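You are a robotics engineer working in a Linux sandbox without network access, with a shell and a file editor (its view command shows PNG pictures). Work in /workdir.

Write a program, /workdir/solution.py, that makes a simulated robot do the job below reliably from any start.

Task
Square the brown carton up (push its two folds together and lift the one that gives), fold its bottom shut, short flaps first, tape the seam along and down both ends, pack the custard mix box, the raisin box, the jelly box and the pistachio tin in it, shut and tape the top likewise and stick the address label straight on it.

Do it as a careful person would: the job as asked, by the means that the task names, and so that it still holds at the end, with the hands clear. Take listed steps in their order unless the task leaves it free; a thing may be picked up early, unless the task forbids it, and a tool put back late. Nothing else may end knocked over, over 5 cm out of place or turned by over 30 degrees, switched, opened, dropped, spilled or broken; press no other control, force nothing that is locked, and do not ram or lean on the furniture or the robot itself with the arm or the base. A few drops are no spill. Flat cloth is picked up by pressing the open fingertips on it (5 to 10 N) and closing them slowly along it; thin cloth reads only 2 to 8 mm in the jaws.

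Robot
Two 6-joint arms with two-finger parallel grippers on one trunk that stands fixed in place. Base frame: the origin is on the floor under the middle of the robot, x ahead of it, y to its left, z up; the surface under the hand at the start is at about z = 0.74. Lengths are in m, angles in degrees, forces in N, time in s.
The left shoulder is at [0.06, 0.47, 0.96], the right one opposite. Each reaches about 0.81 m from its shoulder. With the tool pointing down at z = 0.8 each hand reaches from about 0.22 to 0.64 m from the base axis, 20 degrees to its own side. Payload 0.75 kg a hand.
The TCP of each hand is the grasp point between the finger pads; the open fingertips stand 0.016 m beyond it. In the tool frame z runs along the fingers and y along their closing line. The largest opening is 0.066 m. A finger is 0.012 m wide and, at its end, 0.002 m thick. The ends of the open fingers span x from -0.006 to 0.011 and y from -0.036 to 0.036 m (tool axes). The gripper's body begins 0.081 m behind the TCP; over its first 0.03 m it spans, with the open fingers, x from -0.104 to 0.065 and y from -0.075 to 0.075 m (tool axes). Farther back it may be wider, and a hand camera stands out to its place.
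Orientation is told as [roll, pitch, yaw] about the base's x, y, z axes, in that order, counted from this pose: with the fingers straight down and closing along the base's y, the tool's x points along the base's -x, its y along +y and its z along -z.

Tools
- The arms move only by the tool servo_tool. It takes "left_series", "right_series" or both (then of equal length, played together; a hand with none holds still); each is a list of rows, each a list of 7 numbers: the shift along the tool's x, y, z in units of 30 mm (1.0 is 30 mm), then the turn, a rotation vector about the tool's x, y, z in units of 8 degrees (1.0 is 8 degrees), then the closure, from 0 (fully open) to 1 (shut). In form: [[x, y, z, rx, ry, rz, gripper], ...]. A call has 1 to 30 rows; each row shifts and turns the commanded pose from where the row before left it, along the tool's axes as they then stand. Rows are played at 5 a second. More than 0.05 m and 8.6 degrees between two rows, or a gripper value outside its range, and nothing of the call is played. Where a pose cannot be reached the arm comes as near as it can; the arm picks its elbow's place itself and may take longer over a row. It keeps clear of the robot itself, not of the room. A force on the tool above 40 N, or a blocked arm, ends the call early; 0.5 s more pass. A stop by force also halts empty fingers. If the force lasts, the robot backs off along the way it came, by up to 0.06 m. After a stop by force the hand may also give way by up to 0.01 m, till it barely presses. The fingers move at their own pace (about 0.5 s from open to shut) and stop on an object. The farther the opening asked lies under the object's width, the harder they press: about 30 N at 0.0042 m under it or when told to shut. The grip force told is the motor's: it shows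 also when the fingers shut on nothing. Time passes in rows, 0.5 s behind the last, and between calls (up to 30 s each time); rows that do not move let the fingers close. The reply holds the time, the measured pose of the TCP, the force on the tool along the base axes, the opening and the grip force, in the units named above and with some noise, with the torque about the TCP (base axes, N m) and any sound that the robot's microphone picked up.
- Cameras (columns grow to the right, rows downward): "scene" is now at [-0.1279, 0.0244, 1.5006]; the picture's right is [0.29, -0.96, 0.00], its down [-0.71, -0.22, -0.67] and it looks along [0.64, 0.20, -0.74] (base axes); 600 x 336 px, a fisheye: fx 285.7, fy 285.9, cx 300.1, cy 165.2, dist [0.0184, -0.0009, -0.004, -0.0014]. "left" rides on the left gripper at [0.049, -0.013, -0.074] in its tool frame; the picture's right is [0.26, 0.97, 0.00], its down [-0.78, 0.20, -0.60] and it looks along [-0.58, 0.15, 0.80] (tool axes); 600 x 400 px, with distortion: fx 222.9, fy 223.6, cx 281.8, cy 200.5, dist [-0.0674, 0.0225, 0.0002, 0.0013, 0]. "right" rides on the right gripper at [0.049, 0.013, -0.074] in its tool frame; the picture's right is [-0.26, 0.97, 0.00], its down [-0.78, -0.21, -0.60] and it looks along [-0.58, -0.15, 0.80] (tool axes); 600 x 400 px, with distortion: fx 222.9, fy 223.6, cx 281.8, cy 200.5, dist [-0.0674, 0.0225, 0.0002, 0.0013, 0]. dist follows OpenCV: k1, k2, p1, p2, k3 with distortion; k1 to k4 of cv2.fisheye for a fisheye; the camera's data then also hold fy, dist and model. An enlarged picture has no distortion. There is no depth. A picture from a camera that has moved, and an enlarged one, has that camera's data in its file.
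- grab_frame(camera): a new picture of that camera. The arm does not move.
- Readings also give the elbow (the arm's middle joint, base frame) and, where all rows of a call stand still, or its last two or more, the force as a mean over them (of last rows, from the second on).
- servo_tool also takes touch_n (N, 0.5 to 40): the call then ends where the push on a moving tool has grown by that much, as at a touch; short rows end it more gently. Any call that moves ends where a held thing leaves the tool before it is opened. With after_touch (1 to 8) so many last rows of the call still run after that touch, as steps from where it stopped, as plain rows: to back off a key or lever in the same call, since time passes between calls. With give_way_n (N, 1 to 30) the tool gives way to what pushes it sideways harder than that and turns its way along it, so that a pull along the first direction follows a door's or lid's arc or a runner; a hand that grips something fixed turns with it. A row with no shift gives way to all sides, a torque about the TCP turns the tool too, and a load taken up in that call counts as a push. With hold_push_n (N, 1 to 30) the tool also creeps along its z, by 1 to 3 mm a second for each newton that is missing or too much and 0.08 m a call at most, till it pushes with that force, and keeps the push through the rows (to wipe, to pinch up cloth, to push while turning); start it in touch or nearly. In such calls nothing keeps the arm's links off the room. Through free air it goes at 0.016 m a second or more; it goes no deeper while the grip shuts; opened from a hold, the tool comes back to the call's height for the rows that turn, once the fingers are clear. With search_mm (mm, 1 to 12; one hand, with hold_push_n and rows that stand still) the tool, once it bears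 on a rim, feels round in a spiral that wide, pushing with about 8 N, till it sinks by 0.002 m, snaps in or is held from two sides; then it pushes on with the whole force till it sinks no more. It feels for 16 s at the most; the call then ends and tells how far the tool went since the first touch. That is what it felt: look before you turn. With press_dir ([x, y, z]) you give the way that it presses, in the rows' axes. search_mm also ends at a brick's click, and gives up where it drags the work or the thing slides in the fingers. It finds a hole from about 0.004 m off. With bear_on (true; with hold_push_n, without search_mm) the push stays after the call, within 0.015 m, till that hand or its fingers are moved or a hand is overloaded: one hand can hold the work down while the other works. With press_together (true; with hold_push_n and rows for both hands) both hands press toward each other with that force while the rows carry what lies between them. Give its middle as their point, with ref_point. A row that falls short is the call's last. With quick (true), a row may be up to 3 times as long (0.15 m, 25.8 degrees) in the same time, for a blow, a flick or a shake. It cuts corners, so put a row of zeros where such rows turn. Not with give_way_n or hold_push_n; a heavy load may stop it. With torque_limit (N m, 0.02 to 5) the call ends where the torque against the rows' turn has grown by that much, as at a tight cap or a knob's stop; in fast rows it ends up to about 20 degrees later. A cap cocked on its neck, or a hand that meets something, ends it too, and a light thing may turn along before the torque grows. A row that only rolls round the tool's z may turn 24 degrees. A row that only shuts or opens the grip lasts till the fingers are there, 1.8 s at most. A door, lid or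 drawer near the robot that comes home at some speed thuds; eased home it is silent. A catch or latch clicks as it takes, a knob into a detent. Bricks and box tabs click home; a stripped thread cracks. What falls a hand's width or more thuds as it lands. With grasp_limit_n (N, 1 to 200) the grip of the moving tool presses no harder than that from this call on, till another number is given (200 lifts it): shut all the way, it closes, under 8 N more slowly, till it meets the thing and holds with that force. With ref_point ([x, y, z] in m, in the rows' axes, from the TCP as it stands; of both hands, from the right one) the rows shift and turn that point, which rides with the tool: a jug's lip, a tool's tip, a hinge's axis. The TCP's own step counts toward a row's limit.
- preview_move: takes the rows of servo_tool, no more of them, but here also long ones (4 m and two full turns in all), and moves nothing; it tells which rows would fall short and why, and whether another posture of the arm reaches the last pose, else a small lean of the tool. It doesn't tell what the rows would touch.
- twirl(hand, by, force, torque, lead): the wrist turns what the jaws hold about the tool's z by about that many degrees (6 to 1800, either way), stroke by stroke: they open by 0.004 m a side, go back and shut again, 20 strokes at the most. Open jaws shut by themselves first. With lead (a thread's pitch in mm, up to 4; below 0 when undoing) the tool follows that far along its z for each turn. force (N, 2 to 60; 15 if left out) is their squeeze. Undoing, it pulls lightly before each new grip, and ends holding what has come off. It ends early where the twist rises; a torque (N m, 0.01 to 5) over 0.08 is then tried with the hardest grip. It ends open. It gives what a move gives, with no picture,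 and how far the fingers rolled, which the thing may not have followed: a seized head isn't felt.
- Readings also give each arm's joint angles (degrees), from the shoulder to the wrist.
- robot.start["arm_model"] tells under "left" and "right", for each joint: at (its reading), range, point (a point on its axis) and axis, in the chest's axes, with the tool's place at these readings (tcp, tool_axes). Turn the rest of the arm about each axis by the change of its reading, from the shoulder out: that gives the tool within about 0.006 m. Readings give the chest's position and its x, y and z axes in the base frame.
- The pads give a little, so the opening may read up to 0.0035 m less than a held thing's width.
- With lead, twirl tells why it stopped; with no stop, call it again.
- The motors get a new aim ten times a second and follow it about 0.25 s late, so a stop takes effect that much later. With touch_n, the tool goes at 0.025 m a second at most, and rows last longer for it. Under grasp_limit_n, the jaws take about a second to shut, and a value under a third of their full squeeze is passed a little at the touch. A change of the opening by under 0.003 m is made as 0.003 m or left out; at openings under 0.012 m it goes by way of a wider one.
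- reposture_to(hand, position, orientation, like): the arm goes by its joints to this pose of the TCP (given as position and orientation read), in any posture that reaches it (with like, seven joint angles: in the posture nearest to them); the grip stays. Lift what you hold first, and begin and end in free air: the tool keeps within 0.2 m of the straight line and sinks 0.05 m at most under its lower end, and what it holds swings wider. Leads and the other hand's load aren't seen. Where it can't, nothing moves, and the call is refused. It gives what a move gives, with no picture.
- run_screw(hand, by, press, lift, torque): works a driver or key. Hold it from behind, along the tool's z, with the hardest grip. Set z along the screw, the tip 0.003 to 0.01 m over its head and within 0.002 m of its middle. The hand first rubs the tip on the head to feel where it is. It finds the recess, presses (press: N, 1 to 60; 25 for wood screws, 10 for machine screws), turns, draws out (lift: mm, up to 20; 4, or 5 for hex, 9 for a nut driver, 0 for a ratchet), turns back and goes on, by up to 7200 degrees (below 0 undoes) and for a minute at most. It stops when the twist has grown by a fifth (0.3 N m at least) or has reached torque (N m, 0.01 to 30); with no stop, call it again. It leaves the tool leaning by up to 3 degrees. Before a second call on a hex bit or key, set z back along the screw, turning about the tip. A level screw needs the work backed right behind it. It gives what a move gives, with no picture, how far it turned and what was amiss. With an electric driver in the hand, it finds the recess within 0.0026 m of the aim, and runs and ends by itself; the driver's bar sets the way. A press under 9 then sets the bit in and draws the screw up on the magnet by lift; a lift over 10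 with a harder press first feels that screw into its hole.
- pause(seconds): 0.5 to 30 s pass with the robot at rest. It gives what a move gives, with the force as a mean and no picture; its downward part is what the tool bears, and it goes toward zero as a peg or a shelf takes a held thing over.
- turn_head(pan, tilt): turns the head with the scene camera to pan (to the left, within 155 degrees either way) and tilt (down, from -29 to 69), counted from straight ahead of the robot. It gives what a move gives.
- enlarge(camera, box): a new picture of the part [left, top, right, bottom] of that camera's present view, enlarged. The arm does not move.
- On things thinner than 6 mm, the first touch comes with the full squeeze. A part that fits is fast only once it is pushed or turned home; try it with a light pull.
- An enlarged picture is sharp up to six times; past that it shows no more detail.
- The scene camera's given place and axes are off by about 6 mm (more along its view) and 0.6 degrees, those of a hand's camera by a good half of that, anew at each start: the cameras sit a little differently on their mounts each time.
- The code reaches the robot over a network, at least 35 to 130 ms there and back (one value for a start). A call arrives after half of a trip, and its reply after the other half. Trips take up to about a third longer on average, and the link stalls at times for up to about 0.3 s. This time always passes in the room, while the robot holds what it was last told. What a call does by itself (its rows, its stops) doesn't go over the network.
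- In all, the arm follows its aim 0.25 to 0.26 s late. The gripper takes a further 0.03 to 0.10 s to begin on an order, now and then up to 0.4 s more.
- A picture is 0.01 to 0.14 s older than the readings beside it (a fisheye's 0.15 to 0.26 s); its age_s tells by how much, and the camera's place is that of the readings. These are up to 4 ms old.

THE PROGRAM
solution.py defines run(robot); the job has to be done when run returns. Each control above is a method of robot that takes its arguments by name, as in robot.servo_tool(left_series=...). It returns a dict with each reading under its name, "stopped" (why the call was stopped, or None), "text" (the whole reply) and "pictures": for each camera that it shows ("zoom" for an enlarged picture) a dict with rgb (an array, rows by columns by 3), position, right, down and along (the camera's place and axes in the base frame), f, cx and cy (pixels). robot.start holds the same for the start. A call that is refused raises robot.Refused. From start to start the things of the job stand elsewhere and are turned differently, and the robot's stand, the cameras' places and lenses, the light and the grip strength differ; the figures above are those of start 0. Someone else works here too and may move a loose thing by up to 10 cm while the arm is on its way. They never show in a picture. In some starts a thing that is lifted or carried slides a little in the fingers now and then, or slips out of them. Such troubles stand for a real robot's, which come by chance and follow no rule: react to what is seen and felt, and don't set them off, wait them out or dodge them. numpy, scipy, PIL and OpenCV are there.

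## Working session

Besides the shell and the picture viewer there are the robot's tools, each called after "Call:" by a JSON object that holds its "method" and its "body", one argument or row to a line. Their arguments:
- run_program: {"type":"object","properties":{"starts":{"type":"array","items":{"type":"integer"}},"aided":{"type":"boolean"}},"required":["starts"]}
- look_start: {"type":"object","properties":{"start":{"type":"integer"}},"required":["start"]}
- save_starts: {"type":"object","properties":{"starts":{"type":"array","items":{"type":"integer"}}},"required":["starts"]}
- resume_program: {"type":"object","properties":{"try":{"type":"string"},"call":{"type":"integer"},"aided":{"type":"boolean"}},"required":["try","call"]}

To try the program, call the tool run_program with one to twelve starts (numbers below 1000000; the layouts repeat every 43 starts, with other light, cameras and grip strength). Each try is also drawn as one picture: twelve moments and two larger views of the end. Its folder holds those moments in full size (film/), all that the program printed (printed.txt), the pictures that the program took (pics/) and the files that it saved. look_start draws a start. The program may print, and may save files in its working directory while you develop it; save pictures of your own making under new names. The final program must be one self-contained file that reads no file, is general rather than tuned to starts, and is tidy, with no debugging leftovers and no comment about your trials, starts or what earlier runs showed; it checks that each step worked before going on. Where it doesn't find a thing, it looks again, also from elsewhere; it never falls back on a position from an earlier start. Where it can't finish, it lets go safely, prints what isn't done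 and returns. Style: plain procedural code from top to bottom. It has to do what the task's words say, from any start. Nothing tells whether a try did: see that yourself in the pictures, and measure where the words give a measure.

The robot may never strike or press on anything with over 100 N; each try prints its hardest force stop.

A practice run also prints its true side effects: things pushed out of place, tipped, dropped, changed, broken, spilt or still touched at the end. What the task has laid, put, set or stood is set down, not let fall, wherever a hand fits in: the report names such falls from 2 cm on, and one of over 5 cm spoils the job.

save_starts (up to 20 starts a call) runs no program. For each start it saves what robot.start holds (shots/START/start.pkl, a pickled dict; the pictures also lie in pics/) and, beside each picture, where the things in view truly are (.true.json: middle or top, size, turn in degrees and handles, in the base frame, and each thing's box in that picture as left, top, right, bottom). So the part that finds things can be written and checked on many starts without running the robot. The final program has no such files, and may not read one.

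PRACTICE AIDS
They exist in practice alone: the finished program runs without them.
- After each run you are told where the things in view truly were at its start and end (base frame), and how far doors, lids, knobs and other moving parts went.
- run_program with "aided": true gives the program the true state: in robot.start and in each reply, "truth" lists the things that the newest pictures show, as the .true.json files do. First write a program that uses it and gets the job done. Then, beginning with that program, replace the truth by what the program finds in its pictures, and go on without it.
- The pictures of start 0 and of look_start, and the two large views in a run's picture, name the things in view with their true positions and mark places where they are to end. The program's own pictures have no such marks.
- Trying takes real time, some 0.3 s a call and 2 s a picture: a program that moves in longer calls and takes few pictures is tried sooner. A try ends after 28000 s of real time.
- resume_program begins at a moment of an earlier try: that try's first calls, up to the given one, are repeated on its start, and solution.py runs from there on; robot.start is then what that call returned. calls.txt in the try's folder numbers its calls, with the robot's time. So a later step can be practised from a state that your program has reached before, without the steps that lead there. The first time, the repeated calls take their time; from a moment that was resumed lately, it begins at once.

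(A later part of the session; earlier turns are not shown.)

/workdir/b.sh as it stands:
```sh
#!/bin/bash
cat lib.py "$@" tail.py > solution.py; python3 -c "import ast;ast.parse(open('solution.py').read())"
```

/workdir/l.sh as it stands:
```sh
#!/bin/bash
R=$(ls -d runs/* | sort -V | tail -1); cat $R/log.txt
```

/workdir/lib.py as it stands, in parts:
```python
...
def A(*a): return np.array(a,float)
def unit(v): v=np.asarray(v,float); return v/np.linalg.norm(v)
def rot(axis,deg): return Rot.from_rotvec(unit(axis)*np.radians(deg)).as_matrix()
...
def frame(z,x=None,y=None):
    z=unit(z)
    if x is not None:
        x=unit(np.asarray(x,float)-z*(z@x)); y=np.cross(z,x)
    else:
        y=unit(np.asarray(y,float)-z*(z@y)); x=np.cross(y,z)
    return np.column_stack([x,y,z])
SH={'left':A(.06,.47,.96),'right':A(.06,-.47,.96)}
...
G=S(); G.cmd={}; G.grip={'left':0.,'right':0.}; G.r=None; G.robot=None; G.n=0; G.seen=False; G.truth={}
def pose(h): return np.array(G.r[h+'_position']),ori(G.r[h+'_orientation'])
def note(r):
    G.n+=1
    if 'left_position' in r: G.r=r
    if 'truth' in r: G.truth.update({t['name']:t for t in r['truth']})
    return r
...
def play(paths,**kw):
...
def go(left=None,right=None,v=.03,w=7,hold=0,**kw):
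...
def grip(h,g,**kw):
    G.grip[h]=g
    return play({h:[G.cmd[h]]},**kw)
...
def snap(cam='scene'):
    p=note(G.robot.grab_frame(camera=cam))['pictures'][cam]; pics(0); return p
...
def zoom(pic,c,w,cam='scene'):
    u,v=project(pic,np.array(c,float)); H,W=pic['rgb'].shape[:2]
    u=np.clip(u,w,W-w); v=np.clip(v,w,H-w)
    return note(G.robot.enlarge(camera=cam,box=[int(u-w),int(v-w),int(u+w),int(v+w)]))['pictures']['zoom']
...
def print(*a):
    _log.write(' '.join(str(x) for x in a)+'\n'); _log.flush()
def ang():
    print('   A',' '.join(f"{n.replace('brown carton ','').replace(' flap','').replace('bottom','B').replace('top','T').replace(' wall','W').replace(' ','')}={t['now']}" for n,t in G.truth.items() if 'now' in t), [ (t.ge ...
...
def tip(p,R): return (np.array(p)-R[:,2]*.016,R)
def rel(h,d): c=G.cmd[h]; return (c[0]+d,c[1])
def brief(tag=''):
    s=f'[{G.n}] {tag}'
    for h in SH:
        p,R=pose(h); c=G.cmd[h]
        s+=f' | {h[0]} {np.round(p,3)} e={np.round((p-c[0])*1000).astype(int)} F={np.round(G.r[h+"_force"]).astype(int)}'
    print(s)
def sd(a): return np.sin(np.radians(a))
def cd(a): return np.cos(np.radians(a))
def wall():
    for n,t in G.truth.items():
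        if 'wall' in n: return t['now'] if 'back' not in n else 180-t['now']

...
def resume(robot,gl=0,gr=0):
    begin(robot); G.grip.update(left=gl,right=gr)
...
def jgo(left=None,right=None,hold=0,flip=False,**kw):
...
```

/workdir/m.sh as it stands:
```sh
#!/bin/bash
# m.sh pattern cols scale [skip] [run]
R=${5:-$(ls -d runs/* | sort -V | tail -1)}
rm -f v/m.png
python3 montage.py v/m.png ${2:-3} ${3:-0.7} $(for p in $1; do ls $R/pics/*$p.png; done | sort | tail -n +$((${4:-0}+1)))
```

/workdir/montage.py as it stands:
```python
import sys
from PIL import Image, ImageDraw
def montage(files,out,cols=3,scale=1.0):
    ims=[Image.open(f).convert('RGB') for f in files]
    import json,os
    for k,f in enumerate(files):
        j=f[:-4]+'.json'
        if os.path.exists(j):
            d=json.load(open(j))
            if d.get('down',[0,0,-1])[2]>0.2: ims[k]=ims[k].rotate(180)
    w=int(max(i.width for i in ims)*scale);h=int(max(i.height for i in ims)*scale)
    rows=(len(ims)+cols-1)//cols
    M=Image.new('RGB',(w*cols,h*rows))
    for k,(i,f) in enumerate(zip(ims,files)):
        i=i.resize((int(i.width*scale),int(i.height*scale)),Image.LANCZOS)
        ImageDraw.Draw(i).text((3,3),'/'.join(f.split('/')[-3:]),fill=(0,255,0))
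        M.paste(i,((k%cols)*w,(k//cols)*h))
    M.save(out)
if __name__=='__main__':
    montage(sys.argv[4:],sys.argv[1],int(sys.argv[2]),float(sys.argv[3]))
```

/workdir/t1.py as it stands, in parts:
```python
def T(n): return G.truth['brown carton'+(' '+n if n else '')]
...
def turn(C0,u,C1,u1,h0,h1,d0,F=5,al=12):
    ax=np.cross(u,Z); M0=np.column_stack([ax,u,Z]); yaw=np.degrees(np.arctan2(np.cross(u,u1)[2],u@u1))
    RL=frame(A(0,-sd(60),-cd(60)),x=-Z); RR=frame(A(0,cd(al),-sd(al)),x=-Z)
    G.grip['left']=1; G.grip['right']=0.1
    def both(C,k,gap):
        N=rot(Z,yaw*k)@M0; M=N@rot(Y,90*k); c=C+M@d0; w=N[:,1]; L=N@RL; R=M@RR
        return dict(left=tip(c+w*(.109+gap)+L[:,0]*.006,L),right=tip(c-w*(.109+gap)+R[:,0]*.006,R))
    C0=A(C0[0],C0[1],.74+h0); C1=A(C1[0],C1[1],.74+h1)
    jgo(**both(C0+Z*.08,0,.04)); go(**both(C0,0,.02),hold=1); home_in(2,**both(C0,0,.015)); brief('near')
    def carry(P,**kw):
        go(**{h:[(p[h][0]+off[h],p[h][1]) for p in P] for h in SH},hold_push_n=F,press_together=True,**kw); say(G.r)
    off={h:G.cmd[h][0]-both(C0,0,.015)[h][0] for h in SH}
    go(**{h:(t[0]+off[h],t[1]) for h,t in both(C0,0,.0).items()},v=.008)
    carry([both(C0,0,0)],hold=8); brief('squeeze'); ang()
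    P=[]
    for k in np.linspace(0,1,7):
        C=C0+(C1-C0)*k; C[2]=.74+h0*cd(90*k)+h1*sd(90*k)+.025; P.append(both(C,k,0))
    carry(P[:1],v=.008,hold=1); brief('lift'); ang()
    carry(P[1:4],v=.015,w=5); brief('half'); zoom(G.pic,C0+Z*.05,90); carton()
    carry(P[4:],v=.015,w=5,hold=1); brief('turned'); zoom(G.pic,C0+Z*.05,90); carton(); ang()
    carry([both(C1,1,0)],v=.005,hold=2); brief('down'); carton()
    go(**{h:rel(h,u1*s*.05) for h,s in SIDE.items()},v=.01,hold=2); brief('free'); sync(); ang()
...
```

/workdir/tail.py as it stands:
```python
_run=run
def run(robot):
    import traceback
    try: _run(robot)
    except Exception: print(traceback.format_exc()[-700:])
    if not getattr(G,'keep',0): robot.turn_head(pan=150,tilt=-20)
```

Call:
{"method": "resume_program", "body": {
  "try": "014_start19",
  "call": 39,
  "aided": true
}}

```text
start 19: the program ran to its end; ended at 90 s after 18 calls; force stops 1, the hardest at 41 N; side effects: kit carton back is still touched; picture: runs/023_start19/film.png
truly, at the start (base frame, m): brown carton middle [0.397, -0.025, 0.742], turned -90.0 degrees; custard mix box middle [0.288, 0.195, 0.771], turned -87.0 degrees; brown carton inside top [0.35, -0.025, 0.818], turned -90.0 degrees; raisin box middle [0.398, 0.19, 0.765], turned -87.0 degrees; jelly box middle [0.398, 0.31, 0.764], turned -3.0 degrees; pistachio tin middle [0.288, 0.32, 0.771], turned -90.0 degrees; address label middle [0.572, 0.2, 0.815], turned -90.0 degrees; brown carton left bottom flap middle [0.31, 0.005, 0.748], turned to 0.0 degrees (shut 90.0, open 0.0); brown carton front bottom flap middle [0.306, -0.025, 0.742], turned to 0.0 degrees (shut 90.0, open 0.0); brown carton left wall middle [0.397, 0.005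, 0.748], turned to 2.0 degrees (shut 90.0, open 0.0); brown carton back bottom flap middle [0.306, -0.175, 0.751], turned to 0.0 degrees (shut 90.0, open 0.0); brown carton back wall middle [0.397, -0.175, 0.751], turned to 178.0 degrees (shut 90.0, open 0.0); brown carton left top flap middle [0.485, 0.005, 0.748], turned to 0.0 degrees (shut 90.0, open 0.0); brown carton front top flap middle [0.489, -0.025, 0.742], turned to 0.0 degrees (shut 90.0, open 0.0); brown carton back top flap middle [0.489, -0.175, 0.751], turned to 0.0 degrees (shut 90.0, open 0.0); goods board middle [0.348, 0.25, 0.745], turned -90.0 degrees
truly, at the end (base frame, m): brown carton middle [0.428, -0.1, 0.742], turned -92.0 degrees; custard mix box middle [0.288, 0.195, 0.771], turned -87.0 degrees; brown carton inside top [0.381, -0.099, 0.818], turned -92.0 degrees; raisin box middle [0.398, 0.19, 0.765], turned -87.0 degrees; jelly box middle [0.398, 0.31, 0.764], turned -3.0 degrees; pistachio tin middle [0.288, 0.32, 0.771], turned -90.0 degrees; brown carton back wall middle [0.43, -0.057, 0.889], turned to 73.2 degrees (shut 90.0, open 0.0); brown carton back bottom flap middle [0.338, -0.054, 0.889], turned to 0.1 degrees (shut 90.0, open 0.0); brown carton back top flap middle [0.521, -0.06, 0.889], turned to 0.1 degrees (shut 90.0, open 0.0); brown carton left wall middle [0.432, 0.028, 0.815], turned to 106.8 degrees (shut 90.0, open 0.0); brown carton right wall middle [0.426, -0.185, 0.816], turned to 106.8 degrees (shut 90.0, open 0.0); brown carton left bottom flap middle [0.345, 0.031, 0.815], turned to -0.0 degrees (shut 90.0, open 0.0); brown carton left top flap middle [0.52, 0.025, 0.815], turned to -0.0 degrees (shut 90.0, open 0.0); brown carton right top flap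 middle [0.513, -0.188, 0.816], turned to 0.0 degrees (shut 90.0, open 0.0); brown carton right bottom flap middle [0.338, -0.183, 0.816], turned to 0.0 degrees (shut 90.0, open 0.0); brown carton front bottom flap middle [0.337, -0.098, 0.742], turned to 0.0 degrees (shut 90.0, open 0.0)
truly, parts that move: brown carton left bottom flap turns from 90 (shut) to 0 (open) degrees: 0 at the start, 0 to 0 on the way, -0 at the end; brown carton front bottom flap turns from 90 (shut) to 0 (open) degrees: 0 at the start, 0 to 0 on the way, 0 at the end; brown carton left wall turns from 90 (shut) to 0 (open) degrees: 2 at the start, 2 to 106.9 on the way, 106.8 at the end; brown carton back bottom flap turns from 90 (shut) to 0 (open) degrees: 0 at the start, 0 to 0.1 on the way, 0.1 at the end; brown carton back wall turns from 90 (shut) to 0 (open) degrees: 178 at the start, 73.1 to 178 on the way, 73.2 at the end; brown carton left top flap turns from 90 (shut) to 0 (open) degrees: 0 at the start, 0 to 0 on the way, -0 at the end; brown carton front top flap turns from 90 (shut) to 0 (open) degrees: 0 at the start, 0 to 0 on the way, 0 at the end; brown carton back top flap turns from 90 (shut) to 0 (open) degrees: 0 at the start, 0 to 0.1 on the way, 0.1 at the end
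```

```bash
cd /workdir && ./l.sh | grep -v "right bottom"; ./m.sh "_zoom" 3 0.55
```

```text
[6] near | l [ 0.397 -0.008  0.857] e=[0 0 3] F=[-1  3  2] | r [ 0.391 -0.289  0.851] e=[ 7  3 12] F=[ 1 -1  2]
[8] squeeze | l [ 0.406 -0.026  0.854] e=[ 9 -3  0] F=[-4  9  2] | r [ 0.394 -0.271  0.85 ] e=[10  6 11] F=[-1 -5  2]
   A rightW=89.4 backW=90.6 rightB=0.0 backB=0.0 backT=0.0 frontB=0.0 leftW=89.4 leftB=-0.0 leftT=-0.0 []
[9] lift | l [ 0.408 -0.025  0.861] e=[ 10  -2 -18] F=[ 1  7 -3] | r [ 0.394 -0.269  0.868] e=[10  8  4] F=[ 2 -7 -4]
   A rightW=84.8 backW=95.2 rightB=0.0 backB=0.0 backT=0.0 frontB=0.0 leftW=84.8 leftB=-0.0 leftT=-0.0 []
[10] half | l [ 0.41  -0.056  0.93 ] e=[ -1 -32 -14] F=[-1  0 -1] | r [ 0.404 -0.244  0.938] e=[ 4 34  9] F=[-3 -1  0]
    left bottom flap {'centre': [0.343, -0.004, 0.818], 'axis': [-0.01, -0.19, 0.98], 'pivot': [0.381, -0.007, 0.818], 'now': -0.0}
    back bottom flap {'centre': [0.333, -0.125, 0.893], 'axis': [-0.06, -1.0, 0.0], 'pivot': [0.371, -0.127, 0.893], 'now': 0.1}
     {'centre': [0.425, -0.102, 0.742], 'yaw': -93.0, 'tilt': 0}
[12] turned | l [ 0.415 -0.093  0.912] e=[ -1 -69   9] F=[-3  3  6] | r [ 0.424 -0.212  0.934] e=[17 66 44] F=[-5 -2 32]
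    left bottom flap {'centre': [0.344, 0.006, 0.819], 'axis': [0.0, -0.06, 1.0], 'pivot': [0.382, 0.003, 0.819], 'now': -0.0}
    back bottom flap {'centre': [0.334, -0.105, 0.895], 'axis': [-0.06, -1.0, 0.0], 'pivot': [0.372, -0.107, 0.895], 'now': 0.1}
     {'centre': [0.425, -0.102, 0.742], 'yaw': -93.0, 'tilt': 0}
   A rightW=86.6 backW=93.4 rightB=-0.0 backB=0.1 backT=0.0 frontB=0.0 leftW=86.6 leftB=-0.0 leftT=-0.0 rightT=-0.0 [([0.378, -0.099, 0.818], -93.0)]
STOP 14 stopped in row 4 (right hand): the force on the tool passed its limit at 41 N (the readings are from after the stop); the commanded pose is now the measured one
   R {'stops so far': '1, the hardest at 41 N'}
[14] down | l [ 0.42  -0.098  0.912] e=[0 0 0] F=[ 3 -3  3] | r [ 0.425 -0.21   0.936] e=[0 0 0] F=[-2 -1  6]
    left bottom flap {'centre': [0.344, 0.007, 0.819], 'axis': [0.0, -0.04, 1.0], 'pivot': [0.382, 0.005, 0.819], 'now': -0.0}
    back bottom flap {'centre': [0.334, -0.103, 0.896], 'axis': [-0.06, -1.0, 0.0], 'pivot': [0.373, -0.105, 0.896], 'now': 0.1}
     {'centre': [0.426, -0.102, 0.742], 'yaw': -93.0, 'tilt': 0}
[15] free | l [ 0.42  -0.047  0.906] e=[ 1  1 -6] F=[ 5 -5 -1] | r [ 0.426 -0.259  0.932] e=[ 1  1 -5] F=[ 3  1 -2]
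   A rightW=106.9 backW=73.1 rightB=-0.0 backB=0.1 backT=0.0 frontB=0.0 leftW=106.9 leftB=-0.0 leftT=-0.0 rightT=-0.0 [([0.381, -0.099, 0.818], -92.0)]
    left bottom flap {'centre': [0.345, 0.031, 0.815], 'axis': [0.01, 0.29, 0.96], 'pivot': [0.383, 0.03, 0.815], 'now': -0.0}
    back bottom flap {'centre': [0.338, -0.054, 0.889], 'axis': [-0.03, -1.0, 0.0], 'pivot': [0.376, -0.055, 0.889], 'now': 0.1}
     {'centre': [0.428, -0.101, 0.742], 'yaw': -92.0, 'tilt': 0}
```

View /workdir/v/m.png

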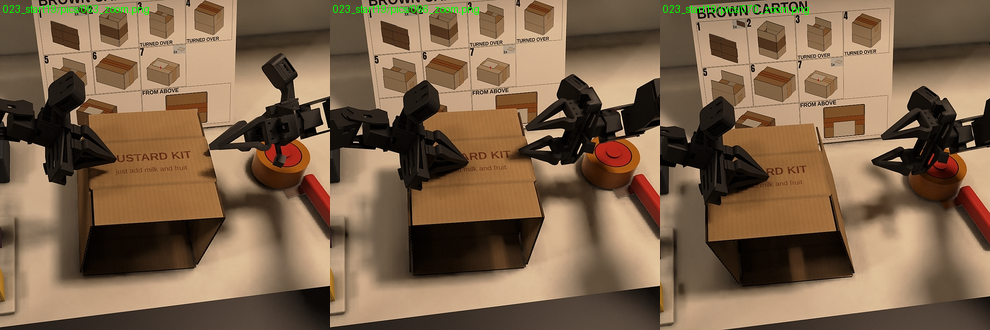

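```bash
cd /workdir && python3 - <<'E'
s=open('t1.py').read()
i=s.index("    carry(P[:1],v=.008"); j=s.index("    carry([both(C1,1,0)]")
s=s[:i]+'''    for k,p in enumerate(P):
        carry([p],v=.008,w=5,hold=1); t=T('left bottom flap'); t2=T('right bottom flap')
        brief(f"{k} {wall()} {t['pivot']} {t2['pivot']} {t['axis']}")
        if k<3: zoom(G.pic,C0+Z*.05,70)
        if pose('left')[0][1]-pose('right')[0][1]<.22: return
'''+s[j:]
open('t1.py','w').write(s)
E
./b.sh t1.py; python3 dry.py 014 39
```

```text
dry ok
```

Call:
{"method": "resume_program", "body": {
  "try": "014_start19",
  "call": 39,
  "aided": true
}}

```text
start 19: the program ran to its end; ended at 84 s after 17 calls; force stops 0; side effects: kit carton right is still touched; kit carton back is still touched; picture: runs/024_start19/film.png
truly, at the start (base frame, m): brown carton middle [0.397, -0.025, 0.742], turned -90.0 degrees; custard mix box middle [0.288, 0.195, 0.771], turned -87.0 degrees; brown carton inside top [0.35, -0.025, 0.818], turned -90.0 degrees; raisin box middle [0.398, 0.19, 0.765], turned -87.0 degrees; jelly box middle [0.398, 0.31, 0.764], turned -3.0 degrees; pistachio tin middle [0.288, 0.32, 0.771], turned -90.0 degrees; address label middle [0.572, 0.2, 0.815], turned -90.0 degrees; brown carton left bottom flap middle [0.31, 0.005, 0.748], turned to 0.0 degrees (shut 90.0, open 0.0); brown carton front bottom flap middle [0.306, -0.025, 0.742], turned to 0.0 degrees (shut 90.0, open 0.0); brown carton left wall middle [0.397, 0.005, 0.748], turned to 2.0 degrees (shut 90.0, open 0.0); brown carton back bottom flap middle [0.306, -0.175, 0.751], turned to 0.0 degrees (shut 90.0, open 0.0); brown carton back wall middle [0.397, -0.175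, 0.751], turned to 178.0 degrees (shut 90.0, open 0.0); brown carton left top flap middle [0.485, 0.005, 0.748], turned to 0.0 degrees (shut 90.0, open 0.0); brown carton front top flap middle [0.489, -0.025, 0.742], turned to 0.0 degrees (shut 90.0, open 0.0); brown carton back top flap middle [0.489, -0.175, 0.751], turned to 0.0 degrees (shut 90.0, open 0.0); goods board middle [0.348, 0.25, 0.745], turned -90.0 degrees
truly, at the end (base frame, m): brown carton middle [0.427, -0.122, 0.78], turned -97.0 degrees; custard mix box middle [0.288, 0.195, 0.771], turned -87.0 degrees; raisin box middle [0.398, 0.19, 0.765], turned -87.0 degrees; jelly box middle [0.398, 0.31, 0.764], turned -3.0 degrees; pistachio tin middle [0.288, 0.32, 0.771], turned -90.0 degrees; brown carton right wall middle [0.413, -0.23, 0.894], turned to 60.3 degrees (shut 90.0, open 0.0); brown carton right bottom flap middle [0.326, -0.219, 0.894], turned to -0.0 degrees (shut 90.0, open 0.0); brown carton back wall middle [0.424, -0.142, 0.932], turned to 119.7 degrees (shut 90.0, open 0.0); brown carton right top flap middle [0.5, -0.242, 0.894], turned to -0.0 degrees (shut 90.0, open 0.0); brown carton left wall middle [0.438, -0.033, 0.818], turned to 60.3 degrees (shut 90.0, open 0.0); brown carton back bottom flap middle [0.334, -0.13, 0.932], turned to 0.0 degrees (shut 90.0, open 0.0); brown carton left bottom flap middle [0.352, -0.022, 0.818], turned to -0.0 degrees (shut 90.0, open 0.0); brown carton back top flap middle [0.515, -0.153, 0.932], turned to 0.0 degrees (shut 90.0, open 0.0); brown carton left top flap middle [0.525, -0.044, 0.818], turned to -0.0 degrees (shut 90.0, open 0.0); brown carton front bottom flap middle [0.336, -0.11, 0.78], turned to 0.0 degrees (shut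 90.0, open 0.0); brown carton front top flap middle [0.518, -0.133, 0.781], turned to 1.2 degrees (shut 90.0, open 0.0)
truly, parts that move: brown carton left bottom flap turns from 90 (shut) to 0 (open) degrees: 0 at the start, 0 to 0 on the way, -0 at the end; brown carton front bottom flap turns from 90 (shut) to 0 (open) degrees: 0 at the start, 0 to 0 on the way, 0 at the end; brown carton left wall turns from 90 (shut) to 0 (open) degrees: 2 at the start, 2 to 91.1 on the way, 60.3 at the end; brown carton back bottom flap turns from 90 (shut) to 0 (open) degrees: 0 at the start, 0 to 0 on the way, 0 at the end; brown carton back wall turns from 90 (shut) to 0 (open) degrees: 178 at the start, 88.9 to 178 on the way, 119.7 at the end; brown carton left top flap turns from 90 (shut) to 0 (open) degrees: 0 at the start, 0 to 0 on the way, -0 at the end; brown carton front top flap turns from 90 (shut) to 0 (open) degrees: 0 at the start, 0 to 1.2 on the way, 1.2 at the end; brown carton back top flap turns from 90 (shut) to 0 (open) degrees: 0 at the start, 0 to 0 on the way, 0 at the end
```

```bash
cd /workdir && ./l.sh | grep  "^\["; ./m.sh "_zoom" 2 0.7
```

```text
[6] near | l [ 0.397 -0.008  0.857] e=[0 1 3] F=[-3  3  2] | r [ 0.39  -0.29   0.851] e=[ 5  3 11] F=[-1  0  2]
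[8] squeeze | l [ 0.406 -0.026  0.854] e=[ 9 -2  0] F=[-3  9  1] | r [ 0.394 -0.272  0.851] e=[ 9  6 11] F=[-2 -5  2]
[9] 0 85.8 [0.374, -0.04, 0.819] [0.355, -0.252, 0.837] [0.01, 0.01, 1.0] | l [ 0.407 -0.025  0.86 ] e=[  9  -1 -19] F=[ 2  5 -3] | r [ 0.395 -0.27   0.869] e=[10  7  4] F=[ 2 -6 -4]
[11] 1 58.9 [0.388, -0.031, 0.817] [0.358, -0.233, 0.875] [-0.04, -0.25, 0.97] | l [ 0.411 -0.038  0.896] e=[  9 -13 -15] F=[ 0  2 -2] | r [ 0.395 -0.261  0.899] e=[ 4 17  2] F=[ 0 -3 -3]
[13] 2 59.3 [0.389, -0.028, 0.818] [0.365, -0.225, 0.894] [-0.02, -0.16, 0.99] | l [ 0.411 -0.05   0.917] e=[  4 -25 -16] F=[ 0  1 -2] | r [ 0.4   -0.251  0.921] e=[ 4 28  2] F=[ 0 -2 -4]
```

View /workdir/v/m.png

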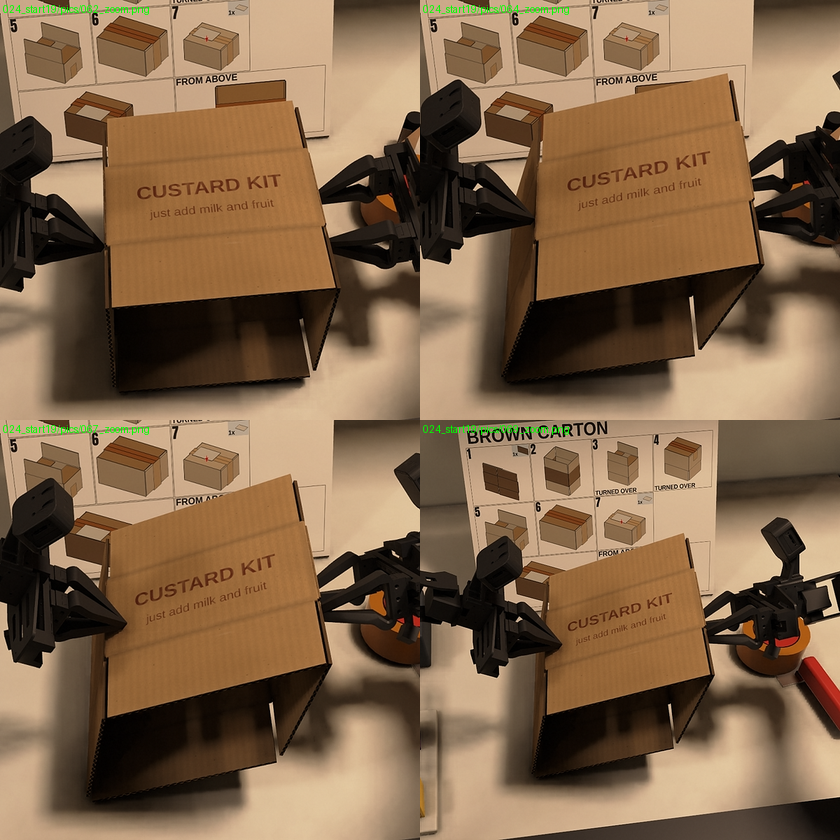

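```bash
cd /workdir && cat > c.py <<'E'
def T(n): return G.truth['brown carton'+(' '+n if n else '')]
def has(n): return 'brown carton '+n in G.truth
def carton():
    for n in ('back bottom flap','front top flap',''):
        if 'brown carton'+(' '+n if n else '') in G.truth: print('   ',n,{k:v for k,v in T(n).items() if k in ('centre','pivot','now','yaw','tilt')})
SIDE={'left':1,'right':-1}
def sync(*hs):
    for h in hs or SH: G.cmd[h]=pose(h)
def home_in(n=2,gain=1.,**T):
    for i in range(n):
        go(**{h:(G.cmd[h][0]+(t[0]-pose(h)[0])*gain,t[1]) for h,t in T.items()},hold=1)
def jaws(**g):
    G.grip.update(g); return play({h:[G.cmd[h]] for h in g})
E
cat > t1.py <<'E'
def stand_up(H,u,C1,u1,length,h='right',tl=12):
    """H: middle of the upper flap's hinge; length: from it to the far end"""
    ax=np.cross(u,Z); M0=np.column_stack([ax,u,Z]); yaw=np.degrees(np.arctan2(np.cross(u,u1)[2],u@u1))
    Rt=frame(A(cd(tl),0,-sd(tl)),x=Y*G.sx)
    def at(P,M,back=0): return (P-M@Rt[:,2]*(.035+back),M@Rt)
    G.grip[h]=0
    jgo(**{h:[at(H+Z*.08,M0,.07)]}); go(**{h:at(H,M0,.06)},hold=1); brief('near')
    go(**{h:at(H,M0)},v=.015,hold=1); brief('in')
    jaws(**{h:1}); brief(f'pinched {G.r[h+"_finger_gap"]}'); ang()
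    M1=rot(Z,yaw)@M0; E1=A(C1[0],C1[1],.74)-M1[:,0]*.077; E0=H+ax*length; E0[2]=.74
    def path(ps,up):
        k=min(1,ps/50); M=rot(Z,yaw*k)@M0@rot(Y,ps)
        return at(E0+(E1-E0)*k+M@A(-length,0,.155)+Z*up,M)
    for seg in (((10,0),(20,.005),(30,.01)),((40,.015),(50,.015)),((60,.01),(70,.005)),((80,.003),(90,0))):
        go(**{h:[path(*s) for s in seg]},v=.015,w=5,hold=1); brief(seg[-1]); carton(); zoom(G.pic,C1+Z*.86,90)
    jaws(**{h:0}); c=G.cmd[h]; go(**{h:(c[0]-c[1][:,2]*.08,c[1])},hold=1); brief('free'); ang(); carton()
def run(robot):
    resume(robot,1,1); G.sx=SX
    go(right=rel('right',A(0,-.04,.05)))
    G.pic=snap()
    b=T('back bottom flap'); u=unit(A(*b['axis'])*A(1,1,0)); u*=np.sign(u[1])
    stand_up(A(*b['pivot']),u,A(.38,-.15,0),Y,.181)
    G.pic=snap(); zoom(G.pic,A(.38,-.15,.85),90); carton()
SX=1
E
./b.sh c.py t1.py; V=1 python3 dry.py 014 39; sed -i 's/^SX=1/SX=-1/' t1.py; ./b.sh c.py t1.py; V=1 python3 dry.py 014 39
```

```text
1 {'r': '19 1 104 15 70 14'} 
3 {'r': '77 8 119 -61 81 -108'} 
4 {'r': '91 10 122 -79 84 -136'} 
5 {'r': '89 23 124 -82 80 -122'} 
6 {'r': '79 25 124 -91 75 -120'} 
7 {'r': '79 25 124 -91 75 -120'} 
8 {'r': '75 0 115 -53 63 -168'} 
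Traceback (most recent call last):
  File "/workdir/dry.py", line 53, in <module>
    try: L['_run'](Mock()); print('dry ok')
         ~~~~~~~~~^^^^^^^^
  File "<string>", line 252, in run
  File "<string>", line 245, in stand_up
  File "<string>", line 83, in go
  File "<string>", line 60, in play
  File "<string>", line 181, in check
RuntimeError: limit

LIMIT right 1 [ 0.2883 -0.15    1.0112] [  73.   -1.  111.  -44.   65. -179.]

1 {'r': '19 1 104 15 70 14'} 
3 {'r': '91 10 122 -79 84 43'} 
4 {'r': '89 23 124 -82 80 57'} 
5 {'r': '79 25 124 -91 75 59'} 
6 {'r': '79 25 124 -91 75 59'} 
7 {'r': '75 0 115 -53 63 11'} 
9 {'r': '67 -1 102 -27 69 -14'} 
11 {'r': '47 15 81 -6 78 -41'} 
13 {'r': '35 43 43 7 102 -53'} 
15 {'r': '35 43 43 7 102 -53'} 
Traceback (most recent call last):
  File "/workdir/dry.py", line 53, in <module>
    try: L['_run'](Mock()); print('dry ok')
         ~~~~~~~~~^^^^^^^^
  File "<string>", line 252, in run
  File "<string>", line 246, in stand_up
  File "<string>", line 83, in go
  File "<string>", line 60, in play
  File "<string>", line 178, in check
RuntimeError: unreachable

UNREACHABLE right 1 [ 0.4764 -0.15    1.0074]
```

```bash
cd /workdir && sed -i 's/A(.38,-.15,0),Y,.181/A(.35,-.15,0),Y,.181/; s/go(\*\*{h:(c\[0\]-c\[1\]\[:,2\]\*.08,c\[1\])},hold=1)/go(**{h:(c[0]+Z*.08,rot(u1,-tl)@c[1])},hold=1)/' t1.py; ./b.sh c.py t1.py; python3 dry.py 014 39
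```

```text
dry ok
```

Call:
{"method": "resume_program", "body": {
  "try": "014_start19",
  "call": 39,
  "aided": true
}}

```text
start 19: the program ran to its end; ended at 89 s after 19 calls; force stops 0; side effects: none; picture: runs/025_start19/film.png
truly, at the start (base frame, m): brown carton middle [0.397, -0.025, 0.742], turned -90.0 degrees; custard mix box middle [0.288, 0.195, 0.771], turned -87.0 degrees; brown carton inside top [0.35, -0.025, 0.818], turned -90.0 degrees; raisin box middle [0.398, 0.19, 0.765], turned -87.0 degrees; jelly box middle [0.398, 0.31, 0.764], turned -3.0 degrees; pistachio tin middle [0.288, 0.32, 0.771], turned -90.0 degrees; address label middle [0.572, 0.2, 0.815], turned -90.0 degrees; brown carton left bottom flap middle [0.31, 0.005, 0.748], turned to 0.0 degrees (shut 90.0, open 0.0); brown carton front bottom flap middle [0.306, -0.025, 0.742], turned to 0.0 degrees (shut 90.0, open 0.0); brown carton left wall middle [0.397, 0.005, 0.748], turned to 2.0 degrees (shut 90.0, open 0.0); brown carton back bottom flap middle [0.306, -0.175, 0.751], turned to 0.0 degrees (shut 90.0, open 0.0); brown carton back wall middle [0.397, -0.175, 0.751], turned to 178.0 degrees (shut 90.0, open 0.0); brown carton left top flap middle [0.485, 0.005, 0.748], turned to 0.0 degrees (shut 90.0, open 0.0); brown carton front top flap middle [0.489, -0.025, 0.742], turned to 0.0 degrees (shut 90.0, open 0.0); brown carton back top flap middle [0.489, -0.175, 0.751], turned to 0.0 degrees (shut 90.0, open 0.0); goods board middle [0.348, 0.25, 0.745], turned -90.0 degrees
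truly, at the end (base frame, m): brown carton middle [0.268, -0.125, 0.869], turned -92.0 degrees; custard mix box middle [0.288, 0.195, 0.771], turned -87.0 degrees; brown carton inside top [0.344, -0.127, 0.916], turned -92.0 degrees; raisin box middle [0.398, 0.19, 0.765], turned -87.0 degrees; jelly box middle [0.398, 0.31, 0.764], turned -3.0 degrees; pistachio tin middle [0.288, 0.32, 0.771], turned -90.0 degrees; address label middle [0.572, 0.2, 0.815], turned -90.0 degrees; brown carton back bottom flap middle [0.422, -0.133, 0.96], turned to -1.4 degrees (shut 90.0, open 0.0); brown carton right bottom flap middle [0.341, -0.236, 0.956], turned to 0.0 degrees (shut 90.0, open 0.0); brown carton back wall middle [0.421, -0.133, 0.869], turned to 91.5 degrees (shut 90.0, open 0.0); brown carton left bottom flap middle [0.348, -0.022, 0.956], turned to -0.0 degrees (shut 90.0, open 0.0); brown carton front bottom flap middle [0.268, -0.125, 0.96], turned to -0.0 degrees (shut 90.0, open 0.0); brown carton right wall middle [0.341, -0.236, 0.869], turned to 88.5 degrees (shut 90.0, open 0.0); brown carton left wall middle [0.348, -0.022, 0.869], turned to 88.5 degrees (shut 90.0, open 0.0); brown carton back top flap middle [0.421, -0.133, 0.778], turned to 0.8 degrees (shut 90.0, open 0.0); goods board middle [0.348, 0.25, 0.745], turned -90.0 degrees
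truly, parts that move: brown carton left bottom flap turns from 90 (shut) to 0 (open) degrees: 0 at the start, 0 to 0 on the way, -0 at the end; brown carton front bottom flap turns from 90 (shut) to 0 (open) degrees: 0 at the start, 0 to 0 on the way, -0 at the end; brown carton left wall turns from 90 (shut) to 0 (open) degrees: 2 at the start, 2 to 91.1 on the way, 88.5 at the end; brown carton back bottom flap turns from 90 (shut) to 0 (open) degrees: 0 at the start, -6.8 to 0 on the way, -1.4 at the end; brown carton back wall turns from 90 (shut) to 0 (open) degrees: 178 at the start, 88.9 to 178 on the way, 91.5 at the end; brown carton left top flap turns from 90 (shut) to 0 (open) degrees: 0 at the start, 0 to 0 on the way, -0 at the end; brown carton front top flap turns from 90 (shut) to 0 (open) degrees: 0 at the start, 0 to 0 on the way, 0 at the end; brown carton back top flap turns from 90 (shut) to 0 (open) degrees: 0 at the start, 0 to 0.8 on the way, 0.8 at the end
```

```bash
cd /workdir && ./l.sh | cut -c1-200; ./m.sh "_zoom" 3 0.55
```

```text
[4] near | l [0.3   0.25  0.999] e=[0 0 0] F=[1 0 0] | r [ 0.259 -0.143  0.923] e=[2 1 9] F=[0 1 1]
[5] in | l [0.3   0.25  0.999] e=[0 0 0] F=[1 0 0] | r [ 0.32  -0.148  0.911] e=[ 4 -2  9] F=[-2 -3  2]
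[6] pinched 0.0026 | l [0.3   0.251 0.999] e=[0 0 0] F=[1 0 0] | r [ 0.32  -0.147  0.911] e=[ 4 -1  9] F=[ 0 -2  2]
   A rightW=90.9 backW=89.1 rightB=0.0 backB=-6.8 backT=0.0 frontB=0.0 leftW=90.9 leftB=-0.0 leftT=-0.0 []
[7] (30, 0.01) | l [0.3   0.251 0.999] e=[0 0 0] F=[ 1 -1  0] | r [ 0.273 -0.15   0.997] e=[ 2  0 -1] F=[ 1  1 -3]
    back bottom flap {'centre': [0.266, -0.144, 0.995], 'pivot': [0.296, -0.144, 0.97], 'now': -5.1}
     {'centre': [0.251, -0.139, 0.814], 'yaw': -91.0, 'tilt': 35}
[9] (50, 0.015) | l [0.3   0.25  0.999] e=[-1  0  0] F=[1 0 0] | r [ 0.259 -0.151  1.022] e=[ 0 -1 -2] F=[ 0  0 -4]
    back bottom flap {'centre': [0.253, -0.142, 1.023], 'pivot': [0.271, -0.142, 0.989], 'now': -1.9}
     {'centre': [0.166, -0.133, 0.866], 'yaw': -91.0, 'tilt': 59}
[11] (70, 0.005) | l [0.3   0.25  0.999] e=[-1  0  0] F=[ 2 -1  0] | r [ 0.353 -0.152  1.009] e=[ 1 -2  7] F=[-3 -4 -4]
    back bottom flap {'centre': [0.35, -0.143, 1.013], 'pivot': [0.356, -0.141, 0.975], 'now': -1.9}
     {'centre': [0.216, -0.13, 0.893], 'yaw': -92.0, 'tilt': 79}
[13] (90, 0) | l [0.3   0.25  0.999] e=[-1  0  1] F=[ 1  0 -1] | r [ 0.438 -0.151  0.964] e=[ 3 -1  9] F=[-6 -5 -2]
    back bottom flap {'centre': [0.437, -0.143, 0.968], 'pivot': [0.431, -0.141, 0.93], 'now': -2.2}
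     {'centre': [0.271, -0.129, 0.9], 'yaw': -93.0, 'tilt': 98}
[16] free | l [0.3   0.25  0.999] e=[-1  0  1] F=[ 1 -1  0] | r [ 0.438 -0.149  1.03 ] e=[ 3  1 -5] F=[ 1  1 -2]
   A rightW=88.5 backW=91.5 rightB=0.0 backB=-1.4 backT=0.8 frontB=-0.0 leftW=88.5 leftB=-0.0 leftT=-0.0 rightT=-0.0 [([0.344, -0.127, 0.916], -92.0)]
    back bottom flap {'centre': [0.422, -0.133, 0.96], 'pivot': [0.421, -0.133, 0.922], 'now': -1.4}
     {'centre': [0.268, -0.125, 0.869], 'yaw': -92.0, 'tilt': 90}
    back bottom flap {'centre': [0.422, -0.133, 0.96], 'pivot': [0.421, -0.133, 0.922], 'now': -1.4}
     {'centre': [0.268, -0.125, 0.869], 'yaw': -92.0, 'tilt': 90}
```

View /workdir/v/m.png

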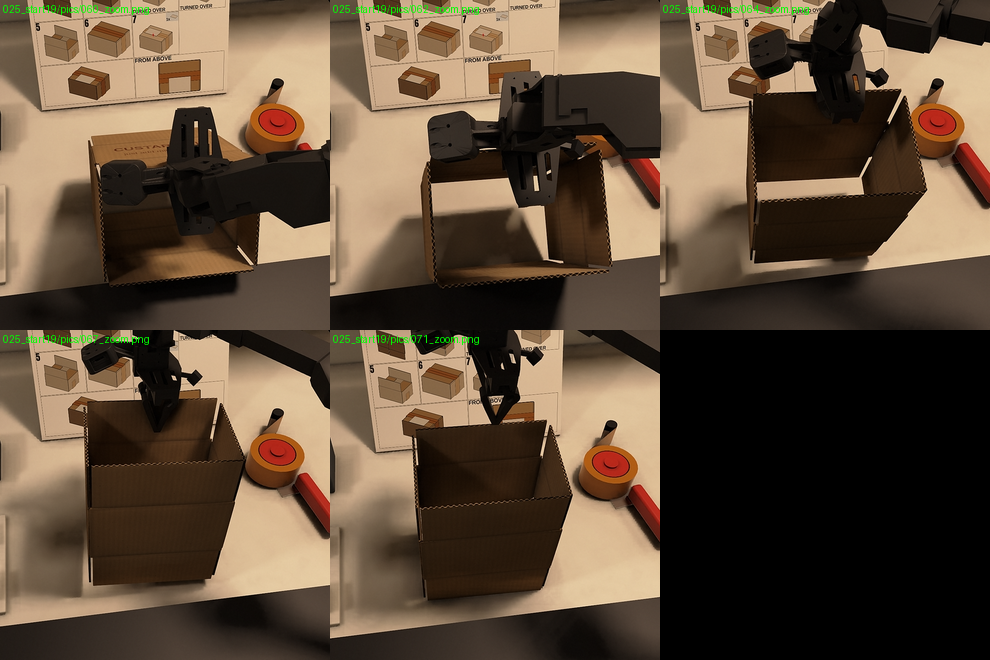

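```bash
cd /workdir && tail -3 runs/025*/calls.txt; cat > f1.py <<'E'
def box():
    t=T('inside'); u=A(-cd(t['yaw']),-sd(t['yaw']),0); u*=np.sign(u[1]); c=A(*t['top']); c[2]=.74
    return c,u,np.cross(u,Z)
def fl(): return ' '.join(f"{n}={T(n+' bottom flap')['now']}" for n in('left','right','front','back') if has(n+' bottom flap'))+f" w={wall()} c={T('inside')['top']} {T('inside')['yaw']}"
def run(robot):
    resume(robot,1,0); G.pic=snap(); c,u,ax=box(); zh=.177
    G.grip.update(left=1,right=1)
    R={h:frame(-Z*cd(12)-u*s*sd(12),x=-u*s) for h,s in SIDE.items()}
    def at(a,z): return {h:tip(c+u*s*(.105-a)+Z*(zh+z),R[h]) for h,s in SIDE.items()}
    jgo(**at(-.04,.12)); go(**at(-.035,.045),hold=1); brief(fl())
    for a,z in((-.015,.045),(0,.045),(.015,.045),(.03,.042),(.035,.028),(.035,.012),(.035,0),(.033,-.01),(.03,-.02),(.027,-.027)):
        r=go(**at(a,z),v=.008,hold=1); brief(f'{a} {z} '+fl())
        if r['stopped']: break
        if z in(.012,-.02): zoom(G.pic,c+Z*.18,70)
    note(robot.pause(seconds=2))
    go(**at(.035,.0),v=.008,hold=1); brief(fl())
    go(**at(.035,.07),v=.01,hold=1); brief(fl()); zoom(G.pic,c+Z*.18,70)
    note(robot.pause(seconds=10)); brief(fl())
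E
./b.sh c.py f1.py; V=1 python3 dry.py 025 99
```

```text
56 85.6 s grab_frame
57 85.7 s enlarge
58 88.6 s turn_head
2 {'l': '54 31 46 7 92 143', 'r': '28 -8 101 10 80 119'} 
3 {'l': '54 30 62 7 77 141', 'r': '29 -4 112 11 66 117'} 
4 {'l': '56 34 55 7 80 143', 'r': '32 -3 110 10 66 120'} 
5 {'l': '57 38 48 6 82 144', 'r': '34 -1 108 10 65 123'} 
6 {'l': '58 42 41 6 86 146', 'r': '36 0 106 10 65 125'} 
7 {'l': '58 47 32 6 89 147', 'r': '38 2 104 9 65 127'} 
8 {'l': '59 48 33 6 88 147', 'r': '39 3 105 10 62 127'} 
9 {'l': '59 47 37 6 84 147', 'r': '39 4 107 10 60 126'} 
11 {'l': '59 47 40 6 81 146', 'r': '39 5 109 10 57 126'} 
12 {'l': '59 46 43 6 79 146', 'r': '38 6 110 10 56 125'} 
13 {'l': '58 46 46 6 76 145', 'r': '38 6 111 11 54 124'} 
15 {'l': '58 45 49 6 75 145', 'r': '38 6 112 11 52 123'} 
17 {'l': '59 47 40 6 81 146', 'r': '39 5 109 10 57 126'} 
Traceback (most recent call last):
  File "/workdir/dry.py", line 53, in <module>
    try: L['_run'](Mock()); print('dry ok')
         ~~~~~~~~~^^^^^^^^
  File "<string>", line 247, in run
  File "<string>", line 83, in go
  File "<string>", line 60, in play
  File "<string>", line 178, in check
RuntimeError: unreachable

UNREACHABLE left 5 [ 0.3466 -0.0537  0.9927]
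```

```bash
cd /workdir && sed -i "s/R={h:frame(-Z\*cd(12)-u\*s\*sd(12),x=-u\*s) for h,s in SIDE.items()}/R={h:frame(-Z*cd(22+8*s)-u*s*sd(22+8*s),x=-u*s) for h,s in SIDE.items()}/" f1.py; ./b.sh c.py f1.py; python3 dry.py 025 99
```

```text
dry ok
```

Call:
{"method": "resume_program", "body": {
  "try": "025_start19",
  "call": 57,
  "aided": true
}}

```text
start 19: the program ran to its end; ended at 126 s after 21 calls; force stops 0; side effects: none; picture: runs/026_start19/film.png
truly, at the start (base frame, m): brown carton middle [0.397, -0.025, 0.742], turned -90.0 degrees; custard mix box middle [0.288, 0.195, 0.771], turned -87.0 degrees; brown carton inside top [0.35, -0.025, 0.818], turned -90.0 degrees; raisin box middle [0.398, 0.19, 0.765], turned -87.0 degrees; jelly box middle [0.398, 0.31, 0.764], turned -3.0 degrees; pistachio tin middle [0.288, 0.32, 0.771], turned -90.0 degrees; address label middle [0.572, 0.2, 0.815], turned -90.0 degrees; brown carton left bottom flap middle [0.31, 0.005, 0.748], turned to 0.0 degrees (shut 90.0, open 0.0); brown carton front bottom flap middle [0.306, -0.025, 0.742], turned to 0.0 degrees (shut 90.0, open 0.0); brown carton left wall middle [0.397, 0.005, 0.748], turned to 2.0 degrees (shut 90.0, open 0.0); brown carton back bottom flap middle [0.306, -0.175, 0.751], turned to 0.0 degrees (shut 90.0, open 0.0); brown carton back wall middle [0.397, -0.175, 0.751], turned to 178.0 degrees (shut 90.0, open 0.0); brown carton left top flap middle [0.485, 0.005, 0.748], turned to 0.0 degrees (shut 90.0, open 0.0); brown carton front top flap middle [0.489, -0.025, 0.742], turned to 0.0 degrees (shut 90.0, open 0.0); brown carton back top flap middle [0.489, -0.175, 0.751], turned to 0.0 degrees (shut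 90.0, open 0.0); goods board middle [0.348, 0.25, 0.745], turned -90.0 degrees
truly, at the end (base frame, m): brown carton middle [0.267, -0.124, 0.869], turned -92.0 degrees; custard mix box middle [0.288, 0.195, 0.771], turned -87.0 degrees; brown carton inside top [0.344, -0.127, 0.916], turned -92.0 degrees; raisin box middle [0.398, 0.19, 0.765], turned -87.0 degrees; jelly box middle [0.398, 0.31, 0.764], turned -3.0 degrees; pistachio tin middle [0.288, 0.32, 0.771], turned -90.0 degrees; brown carton left bottom flap middle [0.345, -0.059, 0.932], turned to 68.7 degrees (shut 90.0, open 0.0); brown carton right bottom flap middle [0.342, -0.204, 0.938], turned to 59.5 degrees (shut 90.0, open 0.0); brown carton front bottom flap middle [0.266, -0.124, 0.96], turned to -1.5 degrees (shut 90.0, open 0.0); brown carton back bottom flap middle [0.421, -0.136, 0.96], turned to -1.4 degrees (shut 90.0, open 0.0); brown carton left wall middle [0.347, -0.023, 0.869], turned to 87.4 degrees (shut 90.0, open 0.0); brown carton right wall middle [0.34, -0.237, 0.869], turned to 87.4 degrees (shut 90.0, open 0.0); brown carton back wall middle [0.42, -0.136, 0.869], turned to 92.6 degrees (shut 90.0, open 0.0); brown carton left top flap middle [0.347, -0.023, 0.782], turned to 0.0 degrees (shut 90.0, open 0.0); brown carton right top flap middle [0.339, -0.237, 0.782], turned to -0.0 degrees (shut 90.0, open 0.0); brown carton front top flap middle [0.268, -0.124, 0.778], turned to 1.8 degrees (shut 90.0, open 0.0)
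truly, parts that move: brown carton left bottom flap turns from 90 (shut) to 0 (open) degrees: 0 at the start, 0 to 122 on the way, 68.7 at the end; brown carton front bottom flap turns from 90 (shut) to 0 (open) degrees: 0 at the start, -3.2 to 0 on the way, -1.5 at the end; brown carton left wall turns from 90 (shut) to 0 (open) degrees: 2 at the start, 2 to 91.1 on the way, 87.4 at the end; brown carton back bottom flap turns from 90 (shut) to 0 (open) degrees: 0 at the start, -6.8 to 0 on the way, -1.4 at the end; brown carton back wall turns from 90 (shut) to 0 (open) degrees: 178 at the start, 88.9 to 178 on the way, 92.6 at the end; brown carton left top flap turns from 90 (shut) to 0 (open) degrees: 0 at the start, 0 to 0 on the way, 0 at the end; brown carton front top flap turns from 90 (shut) to 0 (open) degrees: 0 at the start, 0 to 1.8 on the way, 1.8 at the end; brown carton back top flap turns from 90 (shut) to 0 (open) degrees: 0 at the start, 0 to 0.8 on the way, 0.8 at the end
```

```bash
cd /workdir && ./l.sh | cut -c1-230; ./m.sh "_zoom" 3 0.55 1
```

```text
[3] left=-0.0 right=0.0 front=-0.0 back=-1.4 w=88.5 c=[0.344, -0.127, 0.916] -92.0 | l [0.352 0.022 0.982] e=[2 1 6] F=[1 0 2] | r [ 0.34  -0.274  0.991] e=[ 1 -3 13] F=[0 0 3]
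[4] -0.015 0.045 left=-0.0 right=0.0 front=-0.0 back=-1.4 w=88.5 c=[0.344, -0.127, 0.916] -92.0 | l [0.349 0.002 0.977] e=[0 1 1] F=[-4  5 -1] | r [ 0.336 -0.253  0.988] e=[-3 -3 10] F=[-3 -2  0]
[5] 0 0.045 left=7.2 right=8.1 front=-0.0 back=-1.4 w=88.4 c=[0.345, -0.124, 0.916] -92.0 | l [ 0.354 -0.008  0.976] e=[6 6 1] F=[-3  7  0] | r [ 0.34  -0.242  0.988] e=[ 0 -6 10] F=[-3 -5  0]
[6] 0.015 0.045 left=19.0 right=19.9 front=-0.0 back=-1.4 w=88.4 c=[0.345, -0.124, 0.916] -92.0 | l [ 0.359 -0.02   0.977] e=[12  9  1] F=[-4 10  0] | r [ 0.343 -0.229  0.988] e=[ 2 -8 10] F=[-3 -6  0]
[7] 0.03 0.042 left=32.0 right=35.5 front=-0.0 back=-1.4 w=85.8 c=[0.345, -0.125, 0.916] -92.0 | l [ 0.359 -0.035  0.973] e=[12  9  0] F=[-4 10 -1] | r [ 0.344 -0.216  0.984] e=[  3 -10  10] F=[-2 -7  0]
[8] 0.035 0.028 left=42.7 right=46.7 front=-0.7 back=-1.4 w=85.6 c=[0.345, -0.124, 0.916] -92.0 | l [ 0.357 -0.043  0.967] e=[11  6  8] F=[-1  6  5] | r [ 0.346 -0.205  0.976] e=[ 4 -5 16] F=[ 0 -3  3]
[9] 0.035 0.012 left=54.3 right=57.7 front=-2.0 back=-2.5 w=85.6 c=[0.345, -0.124, 0.916] -92.0 | l [ 0.357 -0.049  0.958] e=[10  0 15] F=[2 0 8] | r [ 0.346 -0.201  0.964] e=[ 4  0 20] F=[ 0 -1  8]
[11] 0.035 0 left=62.0 right=66.7 front=-3.2 back=-4.3 w=85.6 c=[0.344, -0.124, 0.916] -92.0 | l [ 0.356 -0.052  0.952] e=[ 9 -2 21] F=[ 2 -1 12] | r [ 0.345 -0.198  0.955] e=[ 4  3 22] F=[ 0  1 11]
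[12] 0.033 -0.01 left=72.8 right=75.4 front=-3.1 back=-4.1 w=86.6 c=[0.344, -0.126, 0.916] -92.0 | l [ 0.356 -0.053  0.944] e=[ 9 -6 23] F=[ 2 -3 13] | r [ 0.344 -0.197  0.946] e=[ 2  6 24] F=[ 0  1 12]
[13] 0.03 -0.02 left=107.4 right=95.0 front=-1.5 back=-1.4 w=87.4 c=[0.342, -0.127, 0.916] -92.0 | l [ 0.347 -0.05   0.924] e=[ 0 -6 13] F=[ 0 -1  6] | r [ 0.341 -0.199  0.931] e=[-1  7 19] F=[1 3 6]
[15] 0.027 -0.027 left=120.7 right=105.6 front=-1.7 back=-1.4 w=87.4 c=[0.342, -0.127, 0.916] -92.0 | l [ 0.345 -0.048  0.916] e=[-2 -7 12] F=[ 1 -3  6] | r [ 0.341 -0.201  0.924] e=[ 0  7 18] F=[1 4 6]
[17] left=91.9 right=85.9 front=-1.5 back=-1.4 w=87.4 c=[0.344, -0.127, 0.916] -92.0 | l [ 0.347 -0.05   0.933] e=[0 0 2] F=[-4  6  0] | r [ 0.342 -0.202  0.938] e=[ 1 -1  5] F=[ 0  0 -1]
[18] left=68.7 right=59.5 front=-1.5 back=-1.4 w=87.4 c=[0.344, -0.127, 0.916] -92.0 | l [ 0.347 -0.05   0.983] e=[  0  -1 -18] F=[ 1 -1 -4] | r [ 0.34  -0.203  1.005] e=[-1 -2  3] F=[ 0  0 -3]
[20] left=68.7 right=59.5 front=-1.5 back=-1.4 w=87.4 c=[0.344, -0.127, 0.916] -92.0 | l [ 0.348 -0.05   0.987] e=[  1  -1 -13] F=[ 1 -3 -1] | r [ 0.341 -0.203  1.008] e=[-1 -2  6] F=[1 2 0]
```

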